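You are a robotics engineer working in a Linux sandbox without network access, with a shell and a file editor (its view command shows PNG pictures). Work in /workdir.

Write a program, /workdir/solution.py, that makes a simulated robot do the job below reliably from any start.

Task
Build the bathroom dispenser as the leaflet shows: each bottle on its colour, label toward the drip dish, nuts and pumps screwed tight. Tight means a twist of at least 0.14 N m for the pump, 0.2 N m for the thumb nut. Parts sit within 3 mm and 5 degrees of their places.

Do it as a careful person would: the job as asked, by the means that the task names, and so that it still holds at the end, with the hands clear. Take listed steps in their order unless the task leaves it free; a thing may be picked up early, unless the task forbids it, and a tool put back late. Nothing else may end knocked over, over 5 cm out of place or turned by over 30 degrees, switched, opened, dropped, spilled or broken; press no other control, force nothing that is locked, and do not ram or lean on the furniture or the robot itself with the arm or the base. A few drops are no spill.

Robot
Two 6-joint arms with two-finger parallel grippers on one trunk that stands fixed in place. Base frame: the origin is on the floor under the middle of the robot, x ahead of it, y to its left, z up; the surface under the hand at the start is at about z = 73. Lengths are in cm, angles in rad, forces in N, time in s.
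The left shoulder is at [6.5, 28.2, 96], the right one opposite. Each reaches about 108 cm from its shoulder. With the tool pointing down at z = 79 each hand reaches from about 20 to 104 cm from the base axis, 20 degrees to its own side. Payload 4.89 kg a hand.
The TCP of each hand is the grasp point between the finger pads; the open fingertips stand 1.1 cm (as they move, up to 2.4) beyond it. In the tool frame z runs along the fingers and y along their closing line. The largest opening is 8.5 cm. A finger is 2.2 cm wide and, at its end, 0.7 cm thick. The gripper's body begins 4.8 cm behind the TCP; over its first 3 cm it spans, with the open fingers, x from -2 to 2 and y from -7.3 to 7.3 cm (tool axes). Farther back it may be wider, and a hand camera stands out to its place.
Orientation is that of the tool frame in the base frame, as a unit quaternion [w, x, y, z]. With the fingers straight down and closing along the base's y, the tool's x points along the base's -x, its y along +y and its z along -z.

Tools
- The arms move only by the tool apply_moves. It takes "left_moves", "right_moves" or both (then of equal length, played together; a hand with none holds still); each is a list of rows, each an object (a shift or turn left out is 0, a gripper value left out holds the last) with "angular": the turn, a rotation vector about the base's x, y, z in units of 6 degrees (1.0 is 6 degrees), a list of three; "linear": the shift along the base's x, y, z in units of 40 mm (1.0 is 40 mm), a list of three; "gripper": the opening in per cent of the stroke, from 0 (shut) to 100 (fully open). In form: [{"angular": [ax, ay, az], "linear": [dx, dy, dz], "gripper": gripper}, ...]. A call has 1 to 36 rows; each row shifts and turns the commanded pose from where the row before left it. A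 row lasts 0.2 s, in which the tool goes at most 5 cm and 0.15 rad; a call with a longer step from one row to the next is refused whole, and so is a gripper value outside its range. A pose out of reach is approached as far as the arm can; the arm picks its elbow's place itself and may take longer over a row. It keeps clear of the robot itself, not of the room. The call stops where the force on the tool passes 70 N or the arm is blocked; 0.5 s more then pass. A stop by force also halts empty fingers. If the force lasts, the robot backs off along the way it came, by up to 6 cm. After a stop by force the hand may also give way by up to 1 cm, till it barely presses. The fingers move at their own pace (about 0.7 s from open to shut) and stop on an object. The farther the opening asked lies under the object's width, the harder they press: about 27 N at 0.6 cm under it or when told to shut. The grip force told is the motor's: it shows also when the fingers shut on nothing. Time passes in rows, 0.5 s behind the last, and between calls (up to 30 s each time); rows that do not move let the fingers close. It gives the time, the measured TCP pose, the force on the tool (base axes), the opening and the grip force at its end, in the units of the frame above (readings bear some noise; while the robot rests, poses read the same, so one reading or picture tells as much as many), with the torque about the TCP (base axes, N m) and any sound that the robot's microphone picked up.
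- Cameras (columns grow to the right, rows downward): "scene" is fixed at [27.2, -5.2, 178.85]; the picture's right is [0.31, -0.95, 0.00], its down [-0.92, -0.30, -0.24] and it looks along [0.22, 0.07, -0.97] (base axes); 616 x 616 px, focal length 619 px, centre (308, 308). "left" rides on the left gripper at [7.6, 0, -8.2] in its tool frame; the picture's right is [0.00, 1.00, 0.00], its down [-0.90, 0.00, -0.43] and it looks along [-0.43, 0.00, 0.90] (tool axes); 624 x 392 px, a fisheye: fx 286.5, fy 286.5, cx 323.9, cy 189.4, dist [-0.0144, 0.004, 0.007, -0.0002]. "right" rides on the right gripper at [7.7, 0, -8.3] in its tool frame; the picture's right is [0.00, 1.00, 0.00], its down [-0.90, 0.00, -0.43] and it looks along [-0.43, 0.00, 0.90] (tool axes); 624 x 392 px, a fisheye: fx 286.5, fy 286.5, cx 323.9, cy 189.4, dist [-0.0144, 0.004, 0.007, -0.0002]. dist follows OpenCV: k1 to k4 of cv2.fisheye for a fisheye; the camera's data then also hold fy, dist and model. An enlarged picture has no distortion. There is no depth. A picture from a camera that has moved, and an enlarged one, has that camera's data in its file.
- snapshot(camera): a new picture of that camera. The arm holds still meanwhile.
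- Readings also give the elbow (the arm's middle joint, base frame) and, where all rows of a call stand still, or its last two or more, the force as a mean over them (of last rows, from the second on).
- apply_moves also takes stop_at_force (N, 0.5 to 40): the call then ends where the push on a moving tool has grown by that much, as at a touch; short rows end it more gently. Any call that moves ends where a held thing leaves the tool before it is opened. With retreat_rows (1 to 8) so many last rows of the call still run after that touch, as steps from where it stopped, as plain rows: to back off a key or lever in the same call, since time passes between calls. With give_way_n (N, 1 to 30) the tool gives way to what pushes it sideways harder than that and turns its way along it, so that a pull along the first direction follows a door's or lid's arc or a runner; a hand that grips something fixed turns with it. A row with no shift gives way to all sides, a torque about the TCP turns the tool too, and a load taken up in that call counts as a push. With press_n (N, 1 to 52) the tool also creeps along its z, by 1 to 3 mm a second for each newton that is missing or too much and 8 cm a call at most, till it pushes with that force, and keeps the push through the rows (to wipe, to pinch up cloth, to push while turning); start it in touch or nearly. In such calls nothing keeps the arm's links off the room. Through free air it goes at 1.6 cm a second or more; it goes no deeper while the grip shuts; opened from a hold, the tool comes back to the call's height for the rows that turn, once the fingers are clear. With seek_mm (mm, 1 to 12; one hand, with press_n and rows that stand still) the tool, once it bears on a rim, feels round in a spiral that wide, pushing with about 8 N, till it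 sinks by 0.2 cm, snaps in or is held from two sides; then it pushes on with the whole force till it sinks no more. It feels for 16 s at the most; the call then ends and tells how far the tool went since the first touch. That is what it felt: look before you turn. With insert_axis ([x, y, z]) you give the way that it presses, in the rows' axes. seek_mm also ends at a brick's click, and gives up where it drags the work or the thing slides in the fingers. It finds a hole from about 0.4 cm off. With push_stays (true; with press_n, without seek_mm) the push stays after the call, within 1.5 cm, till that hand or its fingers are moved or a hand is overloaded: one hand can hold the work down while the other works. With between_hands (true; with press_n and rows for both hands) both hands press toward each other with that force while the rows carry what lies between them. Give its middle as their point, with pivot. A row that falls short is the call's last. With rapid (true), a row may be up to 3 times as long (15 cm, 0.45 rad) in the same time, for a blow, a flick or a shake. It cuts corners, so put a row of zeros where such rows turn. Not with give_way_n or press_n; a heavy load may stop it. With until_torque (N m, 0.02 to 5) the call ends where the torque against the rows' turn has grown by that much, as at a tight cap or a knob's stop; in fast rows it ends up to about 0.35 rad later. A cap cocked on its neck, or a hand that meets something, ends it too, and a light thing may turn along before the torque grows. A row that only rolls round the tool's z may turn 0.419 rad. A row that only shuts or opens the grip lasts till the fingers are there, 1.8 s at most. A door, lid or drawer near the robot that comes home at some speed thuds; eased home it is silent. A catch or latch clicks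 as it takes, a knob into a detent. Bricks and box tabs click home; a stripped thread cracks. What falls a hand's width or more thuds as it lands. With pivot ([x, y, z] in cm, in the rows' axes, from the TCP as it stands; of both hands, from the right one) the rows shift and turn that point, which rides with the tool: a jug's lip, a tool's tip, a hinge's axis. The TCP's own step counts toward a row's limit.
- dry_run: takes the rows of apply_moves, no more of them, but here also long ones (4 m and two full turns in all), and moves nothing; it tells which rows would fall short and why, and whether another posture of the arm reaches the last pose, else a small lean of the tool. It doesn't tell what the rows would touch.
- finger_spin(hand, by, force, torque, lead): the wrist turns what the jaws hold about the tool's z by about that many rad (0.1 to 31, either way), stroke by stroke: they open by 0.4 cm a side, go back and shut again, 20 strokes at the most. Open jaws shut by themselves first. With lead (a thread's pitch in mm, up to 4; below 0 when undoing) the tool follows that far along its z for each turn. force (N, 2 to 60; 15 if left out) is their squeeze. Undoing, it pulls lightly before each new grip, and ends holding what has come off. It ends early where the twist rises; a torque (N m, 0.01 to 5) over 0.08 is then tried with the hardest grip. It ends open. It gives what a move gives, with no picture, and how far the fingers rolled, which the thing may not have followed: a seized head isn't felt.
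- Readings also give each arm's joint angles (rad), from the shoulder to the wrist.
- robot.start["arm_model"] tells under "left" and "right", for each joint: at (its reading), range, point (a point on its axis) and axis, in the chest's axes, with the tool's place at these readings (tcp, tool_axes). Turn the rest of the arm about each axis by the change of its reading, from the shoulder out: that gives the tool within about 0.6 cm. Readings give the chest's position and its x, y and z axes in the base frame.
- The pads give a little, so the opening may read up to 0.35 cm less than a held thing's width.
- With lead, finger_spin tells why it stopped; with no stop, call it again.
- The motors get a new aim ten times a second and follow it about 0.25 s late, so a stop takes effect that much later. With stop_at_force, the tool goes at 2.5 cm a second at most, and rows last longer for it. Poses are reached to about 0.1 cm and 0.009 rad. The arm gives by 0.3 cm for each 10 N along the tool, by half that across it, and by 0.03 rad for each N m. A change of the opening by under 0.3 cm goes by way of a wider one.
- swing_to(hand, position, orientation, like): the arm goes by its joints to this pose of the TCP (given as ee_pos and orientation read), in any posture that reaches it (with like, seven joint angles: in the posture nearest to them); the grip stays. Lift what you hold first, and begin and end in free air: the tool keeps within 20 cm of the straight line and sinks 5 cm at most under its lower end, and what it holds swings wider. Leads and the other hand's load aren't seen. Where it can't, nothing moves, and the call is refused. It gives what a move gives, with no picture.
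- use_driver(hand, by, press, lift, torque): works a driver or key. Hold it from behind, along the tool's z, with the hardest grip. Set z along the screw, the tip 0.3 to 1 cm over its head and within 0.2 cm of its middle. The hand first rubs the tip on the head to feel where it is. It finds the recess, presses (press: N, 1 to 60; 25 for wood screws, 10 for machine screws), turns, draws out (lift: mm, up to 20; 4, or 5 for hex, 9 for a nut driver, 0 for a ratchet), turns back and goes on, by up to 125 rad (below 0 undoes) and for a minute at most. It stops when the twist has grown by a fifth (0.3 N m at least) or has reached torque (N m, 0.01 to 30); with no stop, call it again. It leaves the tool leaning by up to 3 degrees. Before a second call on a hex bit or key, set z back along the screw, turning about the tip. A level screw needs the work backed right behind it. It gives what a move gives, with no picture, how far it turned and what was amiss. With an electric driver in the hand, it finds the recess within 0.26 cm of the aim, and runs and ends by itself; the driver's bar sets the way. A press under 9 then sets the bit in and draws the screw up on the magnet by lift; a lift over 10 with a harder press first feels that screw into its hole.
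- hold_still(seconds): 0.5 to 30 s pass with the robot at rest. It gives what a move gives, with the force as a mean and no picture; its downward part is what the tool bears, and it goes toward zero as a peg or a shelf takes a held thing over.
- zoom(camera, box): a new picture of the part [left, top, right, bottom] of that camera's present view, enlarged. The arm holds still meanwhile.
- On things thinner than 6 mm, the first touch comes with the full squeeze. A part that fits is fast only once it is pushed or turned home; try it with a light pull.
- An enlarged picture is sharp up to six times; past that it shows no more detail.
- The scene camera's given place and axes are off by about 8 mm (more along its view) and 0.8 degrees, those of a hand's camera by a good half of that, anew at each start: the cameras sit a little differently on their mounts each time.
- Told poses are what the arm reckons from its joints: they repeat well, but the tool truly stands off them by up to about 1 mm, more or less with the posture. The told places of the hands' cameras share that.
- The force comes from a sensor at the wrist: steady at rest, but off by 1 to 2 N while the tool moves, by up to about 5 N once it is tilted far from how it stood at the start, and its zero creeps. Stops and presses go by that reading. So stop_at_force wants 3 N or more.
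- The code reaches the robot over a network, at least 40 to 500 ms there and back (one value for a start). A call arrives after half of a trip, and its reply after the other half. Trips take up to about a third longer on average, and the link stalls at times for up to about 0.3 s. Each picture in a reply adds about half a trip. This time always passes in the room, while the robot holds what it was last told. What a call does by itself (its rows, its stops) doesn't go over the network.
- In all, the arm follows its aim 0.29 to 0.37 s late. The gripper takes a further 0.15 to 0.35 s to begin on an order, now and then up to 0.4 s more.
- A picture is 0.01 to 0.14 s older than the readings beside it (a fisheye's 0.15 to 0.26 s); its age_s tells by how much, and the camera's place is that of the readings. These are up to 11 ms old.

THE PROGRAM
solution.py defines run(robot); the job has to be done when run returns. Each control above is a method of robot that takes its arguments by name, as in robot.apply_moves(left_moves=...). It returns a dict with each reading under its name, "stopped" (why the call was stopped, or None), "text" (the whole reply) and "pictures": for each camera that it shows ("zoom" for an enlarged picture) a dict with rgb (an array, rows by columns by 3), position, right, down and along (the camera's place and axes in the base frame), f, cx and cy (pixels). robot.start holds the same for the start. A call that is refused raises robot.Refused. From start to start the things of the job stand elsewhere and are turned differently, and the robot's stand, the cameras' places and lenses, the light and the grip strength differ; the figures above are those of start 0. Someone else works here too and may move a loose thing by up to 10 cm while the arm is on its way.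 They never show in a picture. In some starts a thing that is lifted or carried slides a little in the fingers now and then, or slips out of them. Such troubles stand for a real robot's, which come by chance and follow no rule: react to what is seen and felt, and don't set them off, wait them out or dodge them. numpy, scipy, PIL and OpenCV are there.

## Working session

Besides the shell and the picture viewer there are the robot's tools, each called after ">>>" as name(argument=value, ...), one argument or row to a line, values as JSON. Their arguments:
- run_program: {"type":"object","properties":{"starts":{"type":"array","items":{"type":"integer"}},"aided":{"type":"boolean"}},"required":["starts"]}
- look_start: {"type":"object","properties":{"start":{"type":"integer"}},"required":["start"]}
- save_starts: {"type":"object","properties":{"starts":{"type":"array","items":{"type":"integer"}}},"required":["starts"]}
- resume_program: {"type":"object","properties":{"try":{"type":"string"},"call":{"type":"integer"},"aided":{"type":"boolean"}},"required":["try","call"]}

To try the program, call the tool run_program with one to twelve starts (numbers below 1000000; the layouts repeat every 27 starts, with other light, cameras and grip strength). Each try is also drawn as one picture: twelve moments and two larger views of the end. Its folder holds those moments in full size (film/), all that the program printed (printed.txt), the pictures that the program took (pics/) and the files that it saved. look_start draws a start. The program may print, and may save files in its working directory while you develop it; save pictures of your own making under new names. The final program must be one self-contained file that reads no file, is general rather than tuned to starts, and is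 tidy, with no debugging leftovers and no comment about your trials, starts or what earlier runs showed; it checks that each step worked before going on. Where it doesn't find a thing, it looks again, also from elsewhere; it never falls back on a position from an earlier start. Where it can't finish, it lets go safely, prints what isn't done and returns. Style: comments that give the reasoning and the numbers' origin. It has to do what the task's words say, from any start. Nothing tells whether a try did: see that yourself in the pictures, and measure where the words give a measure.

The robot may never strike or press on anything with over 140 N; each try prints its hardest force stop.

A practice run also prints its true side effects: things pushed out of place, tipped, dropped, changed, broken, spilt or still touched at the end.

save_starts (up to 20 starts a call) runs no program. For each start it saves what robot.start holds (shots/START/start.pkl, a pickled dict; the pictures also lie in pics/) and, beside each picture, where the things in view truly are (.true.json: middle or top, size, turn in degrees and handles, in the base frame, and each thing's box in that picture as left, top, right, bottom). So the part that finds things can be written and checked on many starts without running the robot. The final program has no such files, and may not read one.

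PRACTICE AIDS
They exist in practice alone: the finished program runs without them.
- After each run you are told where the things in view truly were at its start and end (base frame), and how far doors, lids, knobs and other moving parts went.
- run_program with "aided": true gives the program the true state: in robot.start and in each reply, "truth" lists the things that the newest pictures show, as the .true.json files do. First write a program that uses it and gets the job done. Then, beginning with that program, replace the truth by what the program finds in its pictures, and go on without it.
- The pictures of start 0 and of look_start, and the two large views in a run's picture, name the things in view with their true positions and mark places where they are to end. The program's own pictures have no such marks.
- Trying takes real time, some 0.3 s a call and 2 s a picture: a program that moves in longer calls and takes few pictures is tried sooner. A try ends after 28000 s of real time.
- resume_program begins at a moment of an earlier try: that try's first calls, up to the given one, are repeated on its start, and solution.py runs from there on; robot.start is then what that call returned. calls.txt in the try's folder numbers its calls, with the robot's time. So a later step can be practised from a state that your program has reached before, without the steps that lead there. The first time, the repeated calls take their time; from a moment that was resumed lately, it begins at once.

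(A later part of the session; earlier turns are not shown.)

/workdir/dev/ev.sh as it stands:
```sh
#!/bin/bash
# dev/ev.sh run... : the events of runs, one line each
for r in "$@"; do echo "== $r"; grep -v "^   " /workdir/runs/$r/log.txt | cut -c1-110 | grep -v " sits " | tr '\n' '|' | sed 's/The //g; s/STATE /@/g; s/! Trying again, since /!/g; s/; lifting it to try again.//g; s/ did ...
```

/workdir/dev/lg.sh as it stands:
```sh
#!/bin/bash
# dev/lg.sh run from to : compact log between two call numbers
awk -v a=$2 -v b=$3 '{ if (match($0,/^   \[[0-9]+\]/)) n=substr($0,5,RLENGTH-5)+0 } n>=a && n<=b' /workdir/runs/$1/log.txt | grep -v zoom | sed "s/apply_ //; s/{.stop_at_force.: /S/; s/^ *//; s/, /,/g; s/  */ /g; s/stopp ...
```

>>> run_program(
  starts=[1,5,8,15,16,19,20,22,23,25],
  aided=true,
)

```text
start 1: the program ran to its end; ended at 1530 s after 532 calls; force stops 0; side effects: none; picture: runs/026_start1/film.png
truly, at the start (base frame, cm): shampoo bottle middle [76.1, 28.7, 79.4], turned 21.0 degrees; conditioner bottle middle [60.1, 23.4, 79.4], turned 3.0 degrees; shower gel bottle middle [48.9, 21.2, 79.4], turned -37.0 degrees; teak sleeve middle [65.0, -19.5, 79.0], turned 90.0 degrees; teak sleeve middle [72.0, -19.5, 79.0], turned 90.0 degrees; drip dish middle [76.6, 5.4, 73.9], turned -94.0 degrees; lock bar middle [47.0, 1.0, 74.6], turned -90.0 degrees; thumb nut middle [44.0, -32.4, 74.0], turned -75.0 degrees; thumb nut middle [39.2, 10.4, 74.0], turned 63.0 degrees; pump middle [70.2, -44.1, 79.2], turned 92.0 degrees; pump middle [80.5, -7.9, 75.2], turned -158.0 degrees; pump middle [79.4, -27.3, 74.4], turned -169.0 degrees; block battery middle [63.5, -46.5, 73.9], turned -90.0 degrees; fuse middle [72.9, -44.7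, 74.1], turned -96.0 degrees; teak surround middle [68.5, -58.8, 74.3], turned 0.0 degrees; dispenser base middle [61.0, 1.0, 80.2], turned -90.0 degrees
truly, at the end (base frame, cm): shampoo bottle middle [63.6, 7.0, 81.4], turned -92.0 degrees; conditioner bottle middle [63.6, 1.0, 81.4], turned -92.0 degrees; shower gel bottle middle [63.5, -5.0, 81.4], turned -92.0 degrees; teak sleeve middle [63.5, -10.6, 80.2], turned 119.0 degrees; teak sleeve middle [63.6, 12.6, 80.2], turned 134.0 degrees; drip dish middle [57.4, 1.0, 75.9], turned -90.0 degrees; lock bar middle [63.5, 0.9, 85.9], turned -90.0 degrees; thumb nut middle [63.5, -10.6, 87.3], turned -77.0 degrees; thumb nut middle [63.6, 12.6, 87.3], turned 64.0 degrees; pump middle [62.7, -5.0, 84.2], turned -93.0 degrees; pump middle [62.7, 1.1, 84.2], turned -96.0 degrees; pump middle [62.7, 7.0, 84.2], turned -90.0 degrees; flask handle middle [58.5, 48.8, 78.8], turned -90.0 degrees; steel lid middle [48.0, 49.5, 75.3], turned -90.0 degrees; block battery middle [63.5, -46.5, 73.9], turned -90.0 degrees; fuse middle [72.9, -44.7, 74.1], turned -96.0 degrees
real 2435 cpu 221 mem 482 The dispenser is built.

start 5: the program ran to its end; ended at 1031 s after 349 calls; force stops 0; side effects: none; picture: runs/026_start5/film.png
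truly, at the start (base frame, cm): shampoo bottle middle [76.3, 32.3, 79.4], turned -154.0 degrees; conditioner bottle middle [74.7, -8.6, 79.4], turned -108.0 degrees; shower gel bottle middle [60.3, 25.1, 79.4], turned -19.0 degrees; teak sleeve middle [65.0, -24.5, 79.0], turned 90.0 degrees; teak sleeve middle [72.0, -24.5, 79.0], turned 90.0 degrees; drip dish middle [72.9, 10.7, 73.9], turned -83.0 degrees; lock bar middle [47.0, -4.0, 74.6], turned -90.0 degrees; thumb nut middle [83.2, -27.1, 74.0], turned -65.0 degrees; thumb nut middle [56.1, -24.9, 74.0], turned -108.0 degrees; pump middle [44.1, -22.9, 75.6], turned -10.0 degrees; pump middle [50.5, -36.5, 80.2], turned -111.0 degrees; pump middle [80.6, -37.6, 76.3], turned -50.0 degrees; dispenser base middle [61.0, -4.0, 80.2], turned -90.0 degrees; flask handle middle [58.5, 43.8, 78.8], turned -90.0 degrees; block battery middle [63.5, -51.5, 73.9], turned -90.0 degrees; fuse middle [72.5, -51.5, 74.1], turned -90.0 degrees
truly, at the end (base frame, cm): shampoo bottle middle [63.5, 2.0, 81.4], turned -92.0 degrees; conditioner bottle middle [63.5, -4.0, 81.4], turned -90.0 degrees; shower gel bottle middle [63.6, -10.0, 81.4], turned -89.0 degrees; teak sleeve middle [63.6, -15.6, 80.2], turned 136.0 degrees; teak sleeve middle [63.6, 7.6, 80.2], turned 112.0 degrees; drip dish middle [57.4, -4.0, 75.9], turned -90.0 degrees; lock bar middle [63.5, -4.1, 85.9], turned -90.0 degrees; thumb nut middle [63.5, 7.6, 87.3], turned -65.0 degrees; thumb nut middle [63.5, -15.6, 87.3], turned -62.0 degrees; pump middle [63.2, -4.9, 84.7], turned -17.0 degrees; pump middle [62.7, 2.1, 84.2], turned -95.0 degrees; pump middle [80.6, -37.6, 76.3], turned -50.0 degrees; flask handle middle [58.5, 43.8, 78.8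], turned -90.0 degrees; steel lid middle [48.0, 44.5, 75.3], turned -90.0 degrees; block battery middle [63.5, -51.5, 73.9], turned -90.0 degrees; fuse middle [72.5, -51.5, 74.1], turned -90.0 degrees
real 1611 cpu 88 mem 472 Not done, since the fingers do not get round the pump: the pumps.

start 8: the program ran to its end; ended at 1257 s after 441 calls; force stops 0; side effects: none; picture: runs/026_start8/film.png
truly, at the start (base frame, cm): shampoo bottle middle [83.6, 25.2, 79.4], turned -19.0 degrees; conditioner bottle middle [69.0, 38.6, 79.4], turned 71.0 degrees; shower gel bottle middle [62.0, 30.1, 79.4], turned -19.0 degrees; teak sleeve middle [75.0, -9.5, 79.0], turned 90.0 degrees; teak sleeve middle [82.0, -9.5, 79.0], turned 90.0 degrees; drip dish middle [90.9, 43.4, 73.9], turned -138.0 degrees; lock bar middle [57.0, 11.0, 74.6], turned -90.0 degrees; thumb nut middle [96.9, -15.1, 74.0], turned 53.0 degrees; thumb nut middle [90.6, -17.3, 74.0], turned 87.0 degrees; pump middle [78.1, -23.9, 74.4], turned -88.0 degrees; pump middle [84.5, 5.0, 75.1], turned 74.0 degrees; pump middle [68.6, -16.0, 80.2], turned 156.0 degrees; block battery middle [73.5, -36.5, 73.9], turned -90.0 degrees; fuse middle [82.5, -36.5, 74.1], turned -90.0 degrees; teak surround middle [78.5, -48.8, 74.3], turned 0.0 degrees; dispenser base middle [71.0, 11.0, 80.2], turned -90.0 degrees
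truly, at the end (base frame, cm): shampoo bottle middle [73.6, 17.0, 81.4], turned -90.0 degrees; conditioner bottle middle [73.6, 11.0, 81.4], turned -89.0 degrees; shower gel bottle middle [73.7, 5.0, 81.4], turned -90.0 degrees; teak sleeve middle [73.6, 22.7, 80.2], turned 57.0 degrees; teak sleeve middle [73.6, -0.5, 80.2], turned 119.0 degrees; drip dish middle [67.5, 11.0, 75.9], turned 90.0 degrees; lock bar middle [73.6, 11.1, 85.9], turned -90.0 degrees; thumb nut middle [96.9, -15.1, 74.0], turned 53.0 degrees; thumb nut middle [90.6, -17.3, 74.0], turned 87.0 degrees; pump middle [78.1, -23.9, 74.4], turned -88.0 degrees; pump middle [84.5, 5.0, 75.1], turned 74.0 degrees; pump middle [68.6, -16.0, 80.2], turned 156.0 degrees; flask handle middle [68.5, 58.8, 78.8], turned -90.0 degrees; steel lid middle [58.0, 59.5, 75.3], turned -90.0 degrees; block battery middle [73.5, -36.5, 73.9], turned -90.0 degrees; fuse middle [82.5, -36.5, 74.1], turned -90.0 degrees
real 2047 cpu 520 mem 472 Not done, since there is no way to take hold of the nut: the thumb nuts, the pumps.

start 15: the program ran to its end; ended at 1058 s after 352 calls; force stops 0; side effects: none; picture: runs/026_start15/film.png
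truly, at the start (base frame, cm): shampoo bottle middle [71.7, 16.5, 79.4], turned -27.0 degrees; conditioner bottle middle [52.4, 36.7, 79.4], turned 142.0 degrees; shower gel bottle middle [63.6, 35.5, 79.4], turned 173.0 degrees; teak sleeve middle [60.0, -4.5, 79.0], turned 90.0 degrees; teak sleeve middle [67.0, -4.5, 79.0], turned 90.0 degrees; drip dish middle [72.5, 54.5, 73.9], turned -121.0 degrees; lock bar middle [42.0, 16.0, 74.6], turned -90.0 degrees; thumb nut middle [48.3, -7.3, 74.0], turned -158.0 degrees; thumb nut middle [71.7, -11.1, 74.0], turned -112.0 degrees; pump middle [44.8, -16.0, 80.3], turned -166.0 degrees; pump middle [68.4, -20.1, 74.6], turned -37.0 degrees; pump middle [67.2, 4.3, 74.6], turned 105.0 degrees; dispenser base middle [56.0, 16.0, 80.2], turned -90.0 degrees; fuse middle [67.5, -31.5, 74.1], turned -90.0 degrees; block battery middle [58.5, -31.5, 73.9], turned -90.0 degrees; leaflet middle [89.6, 8.8, 86.3], turned -96.0 degrees
truly, at the end (base frame, cm): shampoo bottle middle [71.7, 16.5, 79.4], turned -27.0 degrees; conditioner bottle middle [52.4, 36.7, 79.4], turned 142.0 degrees; shower gel bottle middle [65.7, 44.9, 75.3], turned -175.0 degrees; teak sleeve middle [60.0, -4.5, 79.0], turned 90.0 degrees; teak sleeve middle [67.0, -4.5, 79.0], turned 90.0 degrees; drip dish middle [52.5, 16.0, 75.9], turned 90.0 degrees; lock bar middle [42.0, 16.0, 74.6], turned -90.0 degrees; thumb nut middle [48.3, -7.3, 74.0], turned -158.0 degrees; thumb nut middle [71.7, -11.1, 74.0], turned -112.0 degrees; pump middle [44.8, -16.0, 80.3], turned -166.0 degrees; pump middle [68.4, -20.1, 74.6], turned -37.0 degrees; pump middle [67.2, 4.3, 74.6], turned 105.0 degrees; flask handle middle [53.5, 63.8, 78.8], turned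 -90.0 degrees; steel lid middle [43.0, 64.5, 75.3], turned -90.0 degrees; block battery middle [58.5, -31.5, 73.9], turned -90.0 degrees; fuse middle [67.5, -31.5, 74.1], turned -90.0 degrees
real 1508 cpu 301 mem 766 Not done, since the fingers missed the bottle: the bottles, the sleeves, the lock bar, the

start 16: the program ran to its end; ended at 1625 s after 556 calls; force stops 0; side effects: none; picture: runs/026_start16/film.png
truly, at the start (base frame, cm): shampoo bottle middle [73.5, 35.0, 79.4], turned 150.0 degrees; conditioner bottle middle [61.6, 30.9, 79.4], turned 45.0 degrees; shower gel bottle middle [75.8, 25.5, 79.4], turned 173.0 degrees; teak sleeve middle [75.0, -14.5, 79.0], turned 90.0 degrees; teak sleeve middle [82.0, -14.5, 79.0], turned 90.0 degrees; drip dish middle [90.2, 38.2, 73.9], turned -116.0 degrees; lock bar middle [57.0, 6.0, 74.6], turned -90.0 degrees; thumb nut middle [82.2, -3.6, 74.0], turned -161.0 degrees; thumb nut middle [50.8, -1.7, 74.0], turned 48.0 degrees; pump middle [86.1, -21.6, 75.1], turned 92.0 degrees; pump middle [73.6, -22.1, 80.2], turned -71.0 degrees; pump middle [49.0, -14.2, 74.4], turned 174.0 degrees; flask handle middle [68.5, 53.8, 78.8], turned -90.0 degrees; dispenser base middle [71.0, 6.0, 80.2], turned -90.0 degrees; steel lid middle [58.0, 54.5, 75.3], turned -90.0 degrees; block battery middle [73.5, -41.5, 73.9], turned -90.0 degrees
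truly, at the end (base frame, cm): shampoo bottle middle [73.6, 12.0, 81.4], turned -91.0 degrees; conditioner bottle middle [73.6, 6.0, 81.4], turned -92.0 degrees; shower gel bottle middle [73.6, 0.0, 81.4], turned -91.0 degrees; teak sleeve middle [73.6, 17.6, 80.2], turned 93.0 degrees; teak sleeve middle [73.6, -5.5, 80.2], turned 118.0 degrees; drip dish middle [67.5, 6.1, 75.9], turned 90.0 degrees; lock bar middle [73.5, 6.0, 85.9], turned -90.0 degrees; thumb nut middle [73.6, -5.6, 87.3], turned 13.0 degrees; thumb nut middle [73.6, 17.6, 87.3], turned 43.0 degrees; pump middle [72.7, 0.3, 84.2], turned -108.0 degrees; pump middle [72.7, 12.1, 84.2], turned -95.0 degrees; pump middle [72.7, 6.1, 84.2], turned -95.0 degrees; flask handle middle [68.5, 53.8, 78.8], turned -90.0 degrees; steel lid middle [58.0, 54.5, 75.3], turned -90.0 degrees; block battery middle [73.5, -41.5, 73.9], turned -90.0 degrees; fuse middle [82.5, -41.5, 74.1], turned -90.0 degrees
real 2449 cpu 170 mem 591 The dispenser is built.

start 19: the program ran to its end; ended at 1621 s after 542 calls; force stops 0; side effects: none; picture: runs/026_start19/film.png
truly, at the start (base frame, cm): shampoo bottle middle [59.5, 36.1, 79.4], turned 6.0 degrees; conditioner bottle middle [47.0, 24.0, 79.4], turned 152.0 degrees; shower gel bottle middle [66.0, 34.0, 79.4], turned 178.0 degrees; teak sleeve middle [65.0, -14.5, 79.0], turned 90.0 degrees; teak sleeve middle [72.0, -14.5, 79.0], turned 90.0 degrees; drip dish middle [74.7, 26.2, 73.9], turned 2.0 degrees; lock bar middle [47.0, 6.0, 74.6], turned -90.0 degrees; thumb nut middle [77.5, -26.0, 74.0], turned 64.0 degrees; thumb nut middle [76.5, 20.3, 74.0], turned -47.0 degrees; pump middle [46.1, -27.6, 74.4], turned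 167.0 degrees; pump middle [75.6, 13.6, 74.6], turned 12.0 degrees; pump middle [43.6, -14.7, 75.1], turned -83.0 degrees; flask handle middle [58.5, 53.8, 78.8], turned -90.0 degrees; steel lid middle [48.0, 54.5, 75.3], turned -90.0 degrees; dispenser base middle [61.0, 6.0, 80.2], turned -90.0 degrees; spout collar middle [68.5, 64.1, 76.2], turned -90.0 degrees
truly, at the end (base frame, cm): shampoo bottle middle [63.6, 12.0, 81.4], turned -92.0 degrees; conditioner bottle middle [63.6, 6.0, 81.4], turned -92.0 degrees; shower gel bottle middle [63.6, 0.0, 81.4], turned -92.0 degrees; teak sleeve middle [63.6, 17.6, 80.2], turned 120.0 degrees; teak sleeve middle [63.6, -5.6, 80.2], turned 121.0 degrees; drip dish middle [57.5, 6.0, 75.9], turned -90.0 degrees; lock bar middle [63.6, 6.0, 85.9], turned -90.0 degrees; thumb nut middle [63.6, 17.6, 87.3], turned -57.0 degrees; thumb nut middle [63.6, -5.6, 87.3], turned -79.0 degrees; pump middle [62.7, 0.0, 84.2], turned -93.0 degrees; pump middle [62.8, 12.1, 84.2], turned -95.0 degrees; pump middle [62.7, 6.1, 84.2], turned -96.0 degrees; flask handle middle [58.3, 54.7, 78.8], turned -83.0 degrees; steel lid middle [48.0, 54.5, 75.3], turned -90.0 degrees; block battery middle [63.5, -41.5, 73.9], turned -90.0 degrees; fuse middle [72.5, -41.5, 74.1], turned -90.0 degrees
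real 2470 cpu 181 mem 482 The dispenser is built.

start 20: the program ran to its end; ended at 1502 s after 498 calls; force stops 0; side effects: none; picture: runs/026_start20/film.png
truly, at the start (base frame, cm): shampoo bottle middle [71.2, 30.5, 79.4], turned -95.0 degrees; conditioner bottle middle [83.9, 21.4, 79.4], turned -21.0 degrees; shower gel bottle middle [56.6, 29.1, 79.4], turned 6.0 degrees; teak sleeve middle [75.0, -9.5, 79.0], turned 90.0 degrees; teak sleeve middle [82.0, -9.5, 79.0], turned 90.0 degrees; drip dish middle [81.1, 49.5, 73.9], turned -109.0 degrees; lock bar middle [57.0, 11.0, 74.6], turned -90.0 degrees; thumb nut middle [81.9, 0.6, 74.0], turned -71.0 degrees; thumb nut middle [93.8, -7.2, 74.0], turned -156.0 degrees; pump middle [59.8, -18.0, 80.2], turned 2.0 degrees; pump middle [54.6, -9.9, 75.1], turned 7.0 degrees; pump middle [79.6, -26.2, 75.1], turned 161.0 degrees; dispenser base middle [71.0, 11.0, 80.2], turned -90.0 degrees; block battery middle [73.5, -36.5, 73.9], turned -90.0 degrees; flask handle middle [68.5, 58.8, 78.8], turned -90.0 degrees; steel lid middle [58.0, 59.5, 75.3], turned -90.0 degrees
truly, at the end (base frame, cm): shampoo bottle middle [72.4, 16.8, 81.4], turned -87.0 degrees; conditioner bottle middle [72.9, 10.8, 81.4], turned -86.0 degrees; shower gel bottle middle [73.3, 4.9, 81.4], turned -86.0 degrees; teak sleeve middle [72.1, 22.4, 80.2], turned 82.0 degrees; teak sleeve middle [73.7, -0.7, 80.2], turned 125.0 degrees; drip dish middle [66.8, 10.4, 75.9], turned 94.0 degrees; lock bar middle [72.8, 10.9, 85.9], turned -86.0 degrees; thumb nut middle [72.1, 22.4, 87.3], turned 92.0 degrees; thumb nut middle [73.7, -0.7, 87.3], turned -168.0 degrees; pump middle [71.6, 16.8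, 84.2], turned -90.0 degrees; pump middle [72.1, 10.8, 84.4], turned -91.0 degrees; pump middle [79.6, -26.2, 75.1], turned 161.0 degrees; flask handle middle [68.5, 58.8, 78.8], turned -90.0 degrees; steel lid middle [58.0, 59.5, 75.3], turned -90.0 degrees; block battery middle [73.5, -36.5, 73.9], turned -90.0 degrees; fuse middle [82.5, -36.5, 74.1], turned -90.0 degrees
real 2317 cpu 214 mem 483 Not done, since the fingers do not get round the pump: the pumps.

start 22: the program ran to its end; ended at 1332 s after 454 calls; force stops 0; side effects: none; picture: runs/026_start22/film.png
truly, at the start (base frame, cm): shampoo bottle middle [72.8, 47.1, 79.4], turned 88.0 degrees; conditioner bottle middle [82.7, 13.5, 79.4], turned 99.0 degrees; shower gel bottle middle [60.7, 42.3, 79.4], turned 137.0 degrees; teak sleeve middle [75.0, -9.5, 79.0], turned 90.0 degrees; teak sleeve middle [82.0, -9.5, 79.0], turned 90.0 degrees; drip dish middle [76.3, 33.5, 73.9], turned -41.0 degrees; lock bar middle [57.0, 11.0, 74.6], turned -90.0 degrees; thumb nut middle [84.3, 6.0, 74.0], turned -29.0 degrees; thumb nut middle [69.0, -10.7, 74.0], turned -52.0 degrees; pump middle [77.8, -22.3, 80.2], turned 69.0 degrees; pump middle [69.1, -19.5, 80.2], turned -90.0 degrees; pump middle [90.9, -16.6, 75.1], turned 144.0 degrees; flask handle middle [68.5, 58.8, 78.8], turned -90.0 degrees; steel lid middle [58.0, 59.5, 75.3], turned -90.0 degrees; dispenser base middle [71.0, 11.0, 80.2], turned -90.0 degrees; pour button middle [57.5, 69.0, 74.1], turned -90.0 degrees
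truly, at the end (base frame, cm): shampoo bottle middle [73.6, 17.0, 81.4], turned -92.0 degrees; conditioner bottle middle [73.6, 11.0, 81.4], turned -92.0 degrees; shower gel bottle middle [73.6, 5.0, 81.4], turned -91.0 degrees; teak sleeve middle [73.6, 22.6, 80.2], turned 78.0 degrees; teak sleeve middle [73.5, -0.6, 80.2], turned 117.0 degrees; drip dish middle [67.5, 10.9, 75.9], turned -90.0 degrees; lock bar middle [73.5, 11.0, 85.9], turned -90.0 degrees; thumb nut middle [73.6, 22.6, 87.3], turned 91.0 degrees; thumb nut middle [73.5, -0.6, 87.3], turned 11.0 degrees; pump middle [72.7, 17.1, 84.2], turned -95.0 degrees; pump middle [72.7, 11.1, 84.2], turned -95.0 degrees; pump middle [72.7, 5.2, 84.2], turned -101.0 degrees; flask handle middle [68.5, 58.8, 78.8], turned -90.0 degrees; steel lid middle [58.0, 59.5, 75.3], turned -90.0 degrees; block battery middle [73.5, -36.5, 73.9], turned -90.0 degrees; fuse middle [82.5, -36.5, 74.1], turned -90.0 degrees
real 2160 cpu 93 mem 478 The dispenser is built.

start 23: the program ran to its end; ended at 1314 s after 436 calls; force stops 0; side effects: none; picture: runs/026_start23/film.png
truly, at the start (base frame, cm): shampoo bottle middle [70.9, 29.8, 79.4], turned 48.0 degrees; conditioner bottle middle [56.8, 29.9, 79.4], turned -28.0 degrees; shower gel bottle middle [61.3, 39.1, 79.4], turned -159.0 degrees; teak sleeve middle [69.9, -9.5, 79.0], turned 88.0 degrees; teak sleeve middle [77.0, -9.5, 79.0], turned 90.0 degrees; drip dish middle [78.6, 11.5, 73.9], turned -89.0 degrees; lock bar middle [52.0, 11.0, 74.6], turned -90.0 degrees; thumb nut middle [77.8, -14.6, 74.0], turned 146.0 degrees; thumb nut middle [77.8, -3.6, 74.0], turned 17.0 degrees; pump middle [47.7, -19.9, 75.1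], turned 90.0 degrees; pump middle [56.7, -2.0, 74.5], turned -159.0 degrees; pump middle [45.9, -5.6, 73.8], turned -33.0 degrees; block battery middle [68.5, -36.5, 73.9], turned -90.0 degrees; flask handle middle [63.5, 58.8, 78.8], turned -90.0 degrees; dispenser base middle [66.0, 11.0, 80.2], turned -90.0 degrees; fuse middle [77.5, -36.5, 74.1], turned -90.0 degrees
truly, at the end (base frame, cm): shampoo bottle middle [68.5, 17.0, 81.4], turned -91.0 degrees; conditioner bottle middle [68.5, 11.0, 81.4], turned -91.0 degrees; shower gel bottle middle [68.5, 5.0, 81.4], turned -91.0 degrees; teak sleeve middle [68.6, -0.6, 80.2], turned 116.0 degrees; teak sleeve middle [68.6, 22.6, 80.2], turned 76.0 degrees; drip dish middle [62.4, 10.9, 75.9], turned -90.0 degrees; lock bar middle [68.5, 11.0, 85.9], turned -90.0 degrees; thumb nut middle [68.6, -0.6, 87.3], turned -99.0 degrees; thumb nut middle [68.5, 22.6, 87.3], turned 75.0 degrees; pump middle [67.7, 5.0, 84.2], turned -91.0 degrees; pump middle [67.7, 11.1, 84.2], turned -97.0 degrees; pump middle [67.7, 17.3, 84.2], turned -110.0 degrees; flask handle middle [63.5, 58.8, 78.8], turned -90.0 degrees; steel lid middle [53.0, 59.5, 75.3], turned -90.0 degrees; block battery middle [68.5, -36.5, 73.9], turned -90.0 degrees; fuse middle [77.5, -36.5, 74.1], turned -90.0 degrees
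real 2122 cpu 161 mem 478 The dispenser is built.

start 25: the program ran to its end; ended at 1279 s after 428 calls; force stops 0; side effects: none; picture: runs/026_start25/film.png
truly, at the start (base frame, cm): shampoo bottle middle [79.1, 25.6, 79.4], turned 32.0 degrees; conditioner bottle middle [44.2, 21.0, 79.4], turned -169.0 degrees; shower gel bottle middle [64.8, 21.8, 79.4], turned -148.0 degrees; teak sleeve middle [60.0, -24.5, 79.0], turned 90.0 degrees; teak sleeve middle [67.0, -24.5, 79.0], turned 90.0 degrees; drip dish middle [64.3, 30.1, 73.9], turned -10.0 degrees; lock bar middle [42.0, -4.0, 74.6], turned -90.0 degrees; thumb nut middle [67.3, -13.5, 74.0], turned -171.0 degrees; thumb nut middle [38.0, -32.1, 74.0], turned -109.0 degrees; pump middle [51.4, -25.4, 75.1], turned -47.0 degrees; pump middle [74.7, -29.9, 74.8], turned 83.0 degrees; pump middle [43.4, -22.2, 75.1], turned -172.0 degrees; flask handle middle [53.5, 43.8, 78.8], turned -90.0 degrees; dispenser base middle [56.0, -4.0, 80.2], turned -90.0 degrees; leaflet middle [85.9, -3.1, 86.3], turned -90.0 degrees; steel lid middle [43.0, 44.5, 75.3], turned -90.0 degrees
truly, at the end (base frame, cm): shampoo bottle middle [58.6, 2.0, 81.4], turned -92.0 degrees; conditioner bottle middle [58.6, -4.0, 81.4], turned -92.0 degrees; shower gel bottle middle [58.6, -10.0, 81.4], turned -91.0 degrees; teak sleeve middle [58.5, -15.6, 80.2], turned 137.0 degrees; teak sleeve middle [58.6, 7.6, 80.2], turned 133.0 degrees; drip dish middle [52.5, -4.1, 75.9], turned -90.0 degrees; lock bar middle [58.5, -4.1, 85.9], turned -90.0 degrees; thumb nut middle [58.6, -15.6, 87.3], turned 14.0 degrees; thumb nut middle [58.6, 7.6, 87.3], turned -38.0 degrees; pump middle [57.7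, -4.0, 84.2], turned -93.0 degrees; pump middle [57.7, -9.9, 84.2], turned -97.0 degrees; pump middle [57.7, 2.0, 84.2], turned -90.0 degrees; flask handle middle [53.5, 43.8, 78.8], turned -90.0 degrees; steel lid middle [43.0, 44.5, 75.3], turned -90.0 degrees; block battery middle [58.5, -51.5, 73.9], turned -90.0 degrees; fuse middle [67.5, -51.5, 74.1], turned -90.0 degrees
real 2067 cpu 110 mem 478 The dispenser is built.
```

```bash
cd /workdir; dev/ev.sh 026_start{1,5,8,15,16,19,20,22,23,25}
```

```text
== 026_start1
@survey 43 {'pump': 1}|@dish 186|@bottle 201|@bottle 219|@bottle 237|@sleeve 253|@sleeve 268|@bar 283|nut 0.28.|@nut 316|nut 0.30.|@nut 362|pump 0.24 after 539.|@pump 424|pump 0.24 after 541.|@pump 475|pump 0.23 after 538.|@pump 531|dispenser is built.|
== 026_start5
@survey 43 {}|@dish 59|@bottle 74|@bottle 92|@bottle 114|@sleeve 130|@sleeve 145|@bar 161|!the right arm was stopped in row 8 (right hand): the held thing left the tool.|nut 0.36.|@nut 217|nut 0.31.|@nut 250|pump 0.24 after 542.|@pump 319|!the fingers do not get round the pump.|!the fingers do not get round the pump.|Not done, since the fingers do not get round the pump: the pumps.|
== 026_start8
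@survey 43 {'pump': 1}|dish (0.4 cm short)|@dish 333|@bottle 351|@bottle 374|@bottle 392|@sleeve 408|@sleeve 425|@bar 440|Not done, since there is no way to take hold of the nut: the thumb nuts, the pumps.|
== 026_start15
@survey 43 {}|@dish 60|!the left arm was stopped in row 12 (left hand): the held thing left the tool.|!the fingers missed the bottle.|!the fingers missed the bottle.|!the fingers missed the bottle.|!the fingers missed the bottle.|!the fingers missed the bottle.|!the fingers missed the bottle.|!the fingers missed the bottle.|!the fingers missed the bottle.|!the fingers missed the bottle.|!the fingers missed the bottle.|Not done, since the fingers missed the bottle: the bottles, the sleeves, the lock bar, the thumb nuts, the pum|
== 026_start16
@survey 43 {'pump': 1}|!the dish does not sit right.|!the fingers missed the dish.|!the dish has left the fingers.|@dish 155|@bottle 174|@bottle 193|@bottle 215|@sleeve 230|@sleeve 247|!the bar has left the fingers.|bar (0.9 cm short)|bar (0.5 cm short)|bar (2.0 cm short)|@bar 314|nut 0.28.|@nut 347|nut 0.28.|@nut 380|pump 0.24 after 541.|@pump 449|pump 0.25 after 542.|@pump 500|pump 0.25 after 542.|@pump 555|dispenser is built.|
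== 026_start19
@survey 43 {}|@dish 59|!the left arm was stopped in row 33 (left hand): the held thing left the tool.|!the right hand missed the bottle.|@bottle 149|@bottle 168|@bottle 204|@sleeve 220|@sleeve 235|@bar 251|nut 0.27.|@nut 291|nut 0.29.|@nut 360|pump 0.24 after 538.|@pump 424|pump 0.23 after 542.|@pump 477|pump 0.24 after 542.|@pump 541|dispenser is built.|
== 026_start20
@survey 43 {'pump': 1}|@dish 162|@bottle 180|@bottle 198|@bottle 215|@sleeve 231|@sleeve 247|@bar 262|nut 0.27.|@nut 308|nut 0.32.|@nut 341|pump 0.24 after 542.|@pump 411|!the fingers do not get round the pump.|!the fingers do not get round the pump.|Not done, since the fingers do not get round the pump: the pumps.|
== 026_start22
@survey 43 {}|@dish 59|@bottle 79|@bottle 98|@bottle 122|@sleeve 137|@sleeve 153|@bar 168|nut 0.29.|@nut 214|nut 0.26.|@nut 267|pump 0.25 after 541.|@pump 337|pump 0.24 after 541.|@pump 389|pump 0.34 after 547.|@pump 453|dispenser is built.|
== 026_start23
@survey 43 {}|@dish 58|@bottle 81|@bottle 100|bottle (0.3 cm short)|@bottle 127|@sleeve 143|@sleeve 160|@bar 175|nut 0.33.|@nut 209|nut 0.41.|@nut 242|pump 0.23 after 542.|@pump 308|pump 0.25 after 541.|@pump 371|pump 0.25 after 539.|@pump 435|dispenser is built.|
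== 026_start25
@survey 43 {'pump': 1}|@dish 71|@bottle 89|@bottle 111|@bottle 130|@sleeve 146|@sleeve 161|@bar 178|nut 0.36.|@nut 211|nut 0.37.|@nut 254|pump 0.24 after 538.|@pump 322|pump 0.23 after 539.|@pump 372|pump (0.9 cm short)|pump 0.25 after 541.|@pump 427|dispenser is built.|
```

```bash
cd /workdir; dev/lg.sh 026_start5 319 349 230; echo; dev/lg.sh 026_start20 411 498 230
```

```text
[319] 965s r n7 p[63.54,1.94,95.98] F[0.0,-0.8,-0.9] Tz0.01 op4.64/0.1 
The pump holds 0.24 N m after 542 degrees.
STATE pump 319
[320] 974s r n18 p[40.87,-15.79,81.69] F[-0.5,-0.1,0.0] Tz0.08 op5.05/0.1 
fit PUMP v1 s0.80 [ 42.59 -21.26 74.91] yaw 18.4 tilt 99.8 d [ 0.04 -0.02 0.01] 0.3
[322] 978s r n16 S7.0} p[42.22,-19.58,75.9] F[-1.2,0.0,-0.2] Tz0.13 op5.05/0.0 
[323] 980s r n1 p[42.12,-19.57,75.9] F[-0.5,0.2,-0.1] Tz0.08 op3.27/40.8 
[324] 981s r n4 S25} p[42.2,-19.59,77.41] F[-0.6,0.2,-0.7] Tz0.07 op3.27/40.0 
[325] 982s r n1 p[42.2,-19.59,77.89] F[-0.3,0.0,-0.9] Tz0.06 op3.27/40.7 
[326] 990s r n35 p[62.3,-4.3,100.44] F[-1.1,-3.9,-2.4] Tz0.54 op3.27/40.6 
fit None v1 s0.59 [ 0.21 -0.04 -0.18] yaw 0.0 tilt 0.0 d [ 0.21 -0.04 -0.18] 0.0
fit None v1 s0.72 [-0.08 0.1 0.19] yaw -0.0 tilt 0.0 d [-0.08 0.1 0.19] 0.0
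fit None v2 s0.47 [ 62.9 -4.18 100.68] yaw -169.9 tilt 111.3 d [0.65 0.11 0.22] 3.6
fit None v2 s0.75 [ 62.27 -4.27 100.73] yaw -170.0 tilt 114.5 d [0.02 0.03 0.27] 0.5
[329] 992s r n3 p[62.3,-4.28,100.14] F[-0.8,-3.6,-1.8] Tz0.53 op3.27/40.3 
[330] 1000s r n36 S7.0} p[62.26,-4.28,88.32] F[-0.2,-2.9,-1.5] Tz0.49 op3.27/40.3 STOP36
[331] 1001s r n1 p[62.25,-4.28,88.32] F[-0.9,-3.5,-2.1] Tz0.5 op4.16/0.0 
[332] 1003s r n7 p[56.02,-5.27,91.33] F[-0.4,-3.2,-2.3] Tz0.47 op4.16/0.1 
fit None v1 s0.73 [0.07 0.06 0. ] yaw 0.0 tilt 0.0 d [0.07 0.06 0. ] 0.0
fit None v1 s0.72 [-0.05 0.06 0.15] yaw 0.0 tilt 0.0 d [-0.05 0.06 0.15] 0.0
fit PUMP v2 s0.74 [63.47 -4.14 86.77] yaw -107.6 tilt 0.3 d [-0.07 -0.07 -0.07] 2.2
The pump sits 1.0 mm and 0.3 degrees off its place.
[335] 1008s r n15 p[63.5,-4.19,96.35] F[-0.6,-0.6,-0.2] Tz0.02 op4.64/0.1 
[336] 1010s r n2 p[63.5,-4.19,96.36] F[-0.2,-0.3,-0.6] Tz0.01 op4.64/0.0 
[337] 1012s r n16 S7.0} p[63.51,-4.17,93.36] F[-0.4,-1.1,1.3] Tz0.02 op4.67/0.2 STOP9
[338] 1013s r n3 p[63.53,-4.19,96.39] F[0.0,-0.3,-0.8] Tz0.01 op4.64/0.2 
! Trying again,since the fingers do not get round the pump.
[339] 1014s r n3 p[63.52,-4.08,96.39] F[0.1,-0.4,-0.6] Tz0.02 op4.64/0.1 
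[340] 1015s r n1 p[63.52,-4.09,96.4] F[-0.1,-0.3,-0.4] Tz0.02 op4.64/0.1 
[341] 1018s r n16 S7.0} p[63.53,-4.06,93.38] F[0.0,-0.2,1.8] Tz0.03 op4.67/0.1 STOP9
[342] 1019s r n3 p[63.51,-4.18,96.4] F[-0.1,-0.1,-0.6] Tz0.01 op4.64/0.1 
! Trying again,since the fingers do not get round the pump.
[343] 1020s r n3 p[63.51,-4.17,96.39] F[-0.5,-0.1,0.0] Tz0.02 op4.64/0.0 
[344] 1021s r n1 p[63.51,-4.17,96.39] F[-0.3,-0.2,0.0] Tz0.02 op4.64/0.1 
[345] 1024s r n16 S7.0} p[63.54,-4.15,93.38] F[-0.5,-0.1,1.2] Tz0.03 op4.67/0.1 STOP9
[346] 1025s r n3 p[63.51,-4.18,96.39] F[0.0,-0.2,-0.3] Tz0.01 op4.64/0.1 
fit None v1 s0.70 [-0.05 -0.03 0.01] yaw 0.0 tilt 0.0 d [-0.05 -0.03 0.01] 0.0
fit None v1 s0.71 [-0.05 0.07 0.16] yaw 0.0 tilt 0.0 d [-0.05 0.07 0.16] 0.0
fit PUMP v2 s0.73 [63.48 -4.13 86.73] yaw 157.8 tilt 0.2 d [ 0. 0.02 -0.11] 1.4
Not done,since the fingers do not get round the pump: the pumps.
[349] 1031s r n20 p[52.47,-34.33,110.41] F[0.0,-1.5,-0.9] Tz0.07 op8.53/0.0 

[411] 1322s l n7 p[73.62,17.01,96.02] F[1.2,-0.4,-0.1] Tz0.0 op4.67/0.1 
The pump holds 0.24 N m after 542 degrees.
STATE pump 411
[412] 1329s l n20 p[62.48,41.33,110.52] F[0.0,-1.1,-2.1] Tz-0.01 op8.53/0.1 
[413] 1336s r n29 p[49.89,-16.55,81.69] F[0.6,-0.2,0.2] Tz0.12 op5.05/0.0 
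fit PUMP v1 s0.77 [ 53.89 -12.12 74.88] yaw 139.0 tilt 99.2 d [ 0.04 -0.01 -0.02] 0.3
[415] 1340s r n16 S7.0} p[52.68,-13.63,75.99] F[0.4,-0.4,0.0] Tz0.12 op5.05/0.1 
[416] 1342s r n1 p[52.67,-13.63,75.99] F[0.6,-0.1,0.3] Tz0.11 op3.24/30.1 
[417] 1344s r n4 S25} p[52.65,-13.65,77.48] F[0.8,-0.4,-0.6] Tz0.12 op3.24/29.7 
[418] 1345s r n1 p[52.65,-13.63,77.94] F[0.6,-0.2,-0.6] Tz0.1 op3.24/29.6 
[419] 1352s r n29 p[72.21,10.74,100.66] F[-1.3,1.0,-0.5] Tz-0.06 op3.24/29.9 
fit None v1 s0.63 [ 0.01 0.02 -0.11] yaw 0.0 tilt 0.0 d [ 0.01 0.02 -0.11] 0.0
fit None v1 s0.68 [-0.12 0.11 0.06] yaw 0.0 tilt 0.0 d [-0.12 0.11 0.06] 0.0
fit None v2 s0.75 [ 72.34 10.76 100.73] yaw -172.5 tilt 114.0 d [0.17 0. 0.07] 1.1
[422] 1354s r n3 p[71.97,10.85,100.5] F[-1.1,1.2,-0.3] Tz-0.08 op3.24/29.6 
[423] 1362s r n36 S7.0} p[72.14,10.82,88.56] F[-0.5,1.0,1.1] Tz-0.02 op3.24/29.8 STOP36
[424] 1364s r n1 p[72.14,10.81,88.57] F[-1.3,1.0,-0.1] Tz-0.05 op4.16/0.1 
[425] 1367s r n7 p[65.91,9.82,91.61] F[-1.0,1.4,-0.4] Tz-0.11 op4.16/0.0 
fit None v1 s0.73 [ 0.13 -0.04 -0.07] yaw -0.0 tilt 0.0 d [ 0.13 -0.04 -0.07] 0.0
fit None v1 s0.69 [-0.07 0.03 0.05] yaw -0.0 tilt 0.0 d [-0.07 0.03 0.05] 0.0
fit PUMP v2 s0.74 [73.49 11.12 86.78] yaw -72.8 tilt 0.4 d [-0.05 0.06 -0.07] 1.9
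The pump sits 0.8 mm and 0.4 degrees off its place.
[428] 1372s r n15 p[73.51,11.06,96.45] F[0.5,-0.9,0.1] Tz0.03 op4.67/0.1 
[429] 1373s r n2 p[73.5,11.06,96.48] F[0.4,-1.0,0.6] Tz0.02 op4.67/0.1 
[430] 1378s r n16 S7.0} p[73.48,11.06,89.38] F[0.3,-0.6,0.7] Tz0.04 op4.67/0.1 
[431] 1380s r n1 p[73.51,11.16,89.43] F[-0.3,-0.4,0.5] Tz-0.01 op3.27/29.6 
[432] 1381s r n1 p[73.49,11.12,89.5] F[-3.7,-2.3,0.3] Tz-0.69 op3.35/29.5 
[433] 1382s r n5 S5} p[73.24,11.12,89.5] F[-7.5,-0.4,0.3] Tz0.04 op3.32/30.2 STOP4
[434] 1384s r n2 p[73.45,11.13,89.53] F[-8.7,-1.9,2.0] Tz0.02 op3.32/29.8 
[435] 1385s r n1 p[73.47,11.02,89.5] F[-8.6,-5.2,1.3] Tz0.01 op3.32/29.7 
[436] 1386s r n5 S5} p[73.64,11.13,90.35] F[-3.5,-1.5,1.6] Tz0.02 op3.32/30.2 
[437] 1389s r n9 p[73.71,11.05,90.3] F[0.6,-2.2,0.2] Tz0.02 op3.27/29.4 
[438] 1390s r n5 S7.0} p[73.64,11.13,90.27] F[1.3,-3.2,1.2] Tz0.02 op3.27/29.0 STOP3
[439] 1392s r n1 p[73.53,11.24,90.27] F[0.8,-0.6,0.2] Tz0.02 op4.67/0.1 
[440] 1393s r n2 S7.0} p[73.44,11.14,89.37] F[0.8,-0.7,0.5] Tz0.03 op4.67/0.1 
[441] 1395s r n1 p[73.45,11.12,89.38] F[0.9,-1.0,0.4] Tz0.02 op3.24/29.4 
[442] 1402s r n27 {'until_torque': 0.08} p[73.5,11.13,89.18] F[0.8,-2.6,3.0] Tz0.03 op3.24/29.7 
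[443] 1404s r n1 p[73.46,11.15,89.14] F[0.3,-0.6,0.3] Tz0.02 op4.64/0.0 
[444] 1406s r n7 p[73.46,11.02,96.13] F[0.4,-0.5,0.2] Tz0.01 op4.64/0.0 
[445] 1407s r n3 p[73.46,11.17,96.16] F[0.4,-0.2,0.2] Tz0.01 op4.64/0.1 
[446] 1410s r n9 p[73.44,11.18,96.25] F[0.2,-1.0,0.7] Tz0.03 op4.64/0.0 
[447] 1412s r n16 S7.0} p[73.4,11.21,93.34] F[-0.1,-0.3,1.8] Tz0.02 op4.67/0.8 STOP9
[448] 1414s r n2 p[73.49,11.1,96.16] F[0.6,-0.8,-0.2] Tz0.01 op4.64/0.2 
! Trying again,since the fingers do not get round the pump.
[449] 1415s r n3 p[73.5,11.1,96.16] F[0.7,-0.9,0.0] Tz0.01 op4.64/0.2 
[450] 1418s r n10 p[73.38,11.14,96.23] F[0.4,-0.6,0.3] Tz0.02 op4.64/0.2 
[451] 1422s r n16 S7.0} p[73.36,11.17,89.15] F[0.7,-0.7,0.5] Tz0.05 op4.64/0.0 
[452] 1424s r n1 p[73.46,11.08,89.22] F[1.7,-2.6,1.2] Tz-0.07 op3.27/29.4 
[453] 1425s r n1 p[73.52,11.22,89.23] F[4.8,4.0,0.0] Tz-0.86 op3.35/29.4 
[454] 1427s r n5 S5} p[73.51,11.23,89.24] F[1.2,0.6,0.4] Tz-0.28 op3.27/29.8 STOP4
[455] 1428s r n1 p[73.51,11.23,89.24] F[1.8,1.7,0.4] Tz-0.51 op3.27/29.4 
[456] 1429s r n1 p[73.21,11.57,89.24] F[-3.6,9.4,0.4] Tz-0.73 op3.32/29.8 
[457] 1430s r n5 S5} p[73.19,11.58,89.23] F[0.3,0.1,0.4] Tz-0.11 op3.32/29.9 STOP3
[458] 1431s r n1 p[73.19,11.58,89.23] F[0.2,-0.4,0.4] Tz-0.09 op3.32/29.4 
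[459] 1432s r n1 p[72.94,11.95,89.24] F[-5.8,10.4,1.0] Tz-0.81 op3.27/29.8 
[460] 1434s r n5 S5} p[72.95,11.99,89.27] F[0.2,-0.1,1.2] Tz0.0 op3.24/29.7 STOP4
[461] 1435s r n1 p[72.96,11.99,89.27] F[-0.1,0.9,0.8] Tz0.01 op3.24/29.7 
[462] 1436s r n3 p[73.29,11.69,89.36] F[10.4,-1.7,2.6] Tz0.15 op3.24/30.1 
[463] 1438s r n1 p[73.31,11.71,89.4] F[0.5,-0.4,0.8] Tz0.01 op4.64/0.1 
[464] 1440s r n7 p[72.9,12.34,96.2] F[0.6,-0.5,0.2] Tz0.01 op4.64/0.1 
[465] 1442s r n3 p[73.27,11.66,96.39] F[0.5,-0.9,-0.1] Tz0.04 op4.64/0.0 
[466] 1446s r n15 p[73.31,11.6,96.29] F[0.3,-0.5,0.5] Tz0.02 op4.64/0.0 
[467] 1450s r n16 S7.0} p[73.31,11.56,89.32] F[0.5,-0.9,0.3] Tz0.04 op4.64/0.5 
[468] 1451s r n1 p[73.45,11.21,89.4] F[1.3,-10.9,3.3] Tz0.08 op3.27/29.4 
[469] 1453s r n28 {'until_torque': 0.08} p[73.42,10.91,89.41] F[0.5,-1.3,0.7] Tz0.0 op3.27/29.2 stopped in row 3 (right hand): the torque grew by the amount asked; the commanded pose is now the measured one stopped in row 3 (right
[470] 1454s r n1 p[73.4,10.88,89.4] F[-0.4,-2.0,0.3] Tz0.07 op3.27/30.1 
[471] 1455s r n1 p[73.42,10.86,89.4] F[-1.3,-5.9,0.3] Tz0.09 op3.27/29.9 
[472] 1456s r n1 p[73.41,10.82,89.38] F[-2.1,-6.4,0.7] Tz0.1 op3.27/29.4 
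[473] 1457s r n1 p[73.41,10.79,89.38] F[-2.2,-6.2,0.3] Tz0.1 op3.27/29.4 
[474] 1458s r n1 p[73.4,10.78,89.39] F[-2.5,-6.5,0.4] Tz0.12 op3.27/29.5 
[475] 1459s r n1 p[73.39,10.76,89.39] F[-0.9,-7.9,0.7] Tz0.1 op3.27/29.8 
[476] 1460s r n1 p[73.38,10.74,89.38] F[-3.6,-10.0,1.0] Tz0.11 op3.27/29.9 
[477] 1461s r n1 p[73.38,10.72,89.37] F[-3.4,-10.2,0.8] Tz0.11 op3.27/30.0 
[478] 1462s r n1 p[73.36,10.69,89.37] F[-3.2,-9.5,1.6] Tz0.12 op3.27/29.3 
[479] 1463s r n1 p[73.35,10.67,89.37] F[-2.8,-9.7,1.5] Tz0.11 op3.27/29.5 
[480] 1464s r n1 p[73.34,10.63,89.37] F[-3.3,-10.0,1.2] Tz0.11 op3.27/30.1 
[481] 1465s r n1 p[73.32,10.61,89.37] F[-5.9,-12.0,1.7] Tz0.12 op3.27/29.9 
[482] 1466s r n1 p[73.3,10.6,89.37] F[-6.2,-12.3,2.4] Tz0.14 op3.27/29.6 
[483] 1467s r n1 p[73.27,10.59,89.37] F[-5.8,-12.2,1.7] Tz0.12 op3.27/29.7 
[484] 1468s r n1 p[73.26,10.58,89.37] F[-7.4,-13.8,2.2] Tz0.13 op3.27/29.8 
[485] 1474s r n22 {'until_torque': 0.08} p[73.32,11.18,89.12] F[-1.2,2.9,0.7] Tz0.03 op3.27/29.8 
[486] 1475s r n1 p[73.41,10.99,89.13] F[-0.1,-0.6,0.9] Tz0.03 op4.67/0.0 
[487] 1478s r n7 p[73.47,11.13,96.13] F[0.2,-0.5,-0.2] Tz0.02 op4.67/0.0 
[488] 1479s r n3 p[72.92,11.38,96.08] F[0.9,-0.3,0.5] Tz0.03 op4.67/0.0 
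[489] 1482s r n11 p[72.9,11.38,96.11] F[0.3,-0.7,0.7] Tz0.02 op4.67/0.0 
[490] 1485s r n16 S7.0} p[72.86,11.38,93.07] F[0.7,-0.4,1.7] Tz0.04 op4.67/0.1 STOP10
[491] 1486s r n2 p[72.97,11.44,96.02] F[0.3,-0.5,0.5] Tz0.03 op4.67/0.2 
! Trying again,since the fingers do not get round the pump.
[492] 1487s r n3 p[72.88,11.38,96.0] F[0.2,-0.3,0.5] Tz0.03 op4.67/0.0 
[493] 1490s r n10 p[72.97,11.36,96.09] F[0.6,-0.8,0.5] Tz0.02 op4.67/0.1 
[494] 1493s r n16 S7.0} p[72.89,11.38,93.08] F[1.1,-0.7,2.5] Tz0.01 op4.67/0.3 STOP9
[495] 1494s r n2 p[72.91,11.4,96.06] F[0.5,-0.7,0.4] Tz0.02 op4.67/0.1 
fit None v1 s0.34 [-0.21 0.05 -0.08] yaw -0.0 tilt 0.0 d [-0.21 0.05 -0.08] 0.0
fit None v1 s0.36 [-0.02 -0.04 0.11] yaw 0.0 tilt 0.0 d [-0.02 -0.04 0.11] 0.0
fit PUMP v2 s0.41 [72.94 11.35 86.51] yaw 73.3 tilt 3.1 d [ 0.07 -0.07 0.05] 0.9
fit PUMP v2 s0.45 [73.04 11.06 86.42] yaw 75.3 tilt 3.1 d [ 0.16 -0.36 -0.05] 2.8
fit PUMP v2 s0.53 [72.72 11.14 86.64] yaw 75.0 tilt 1.3 d [-0.16 -0.28 0.17] 3.6
Not done,since the fingers do not get round the pump: the pumps.
[498] 1502s r n28 p[62.56,-19.28,110.56] F[1.0,-0.6,-0.5] Tz0.16 op8.48/0.0 
```

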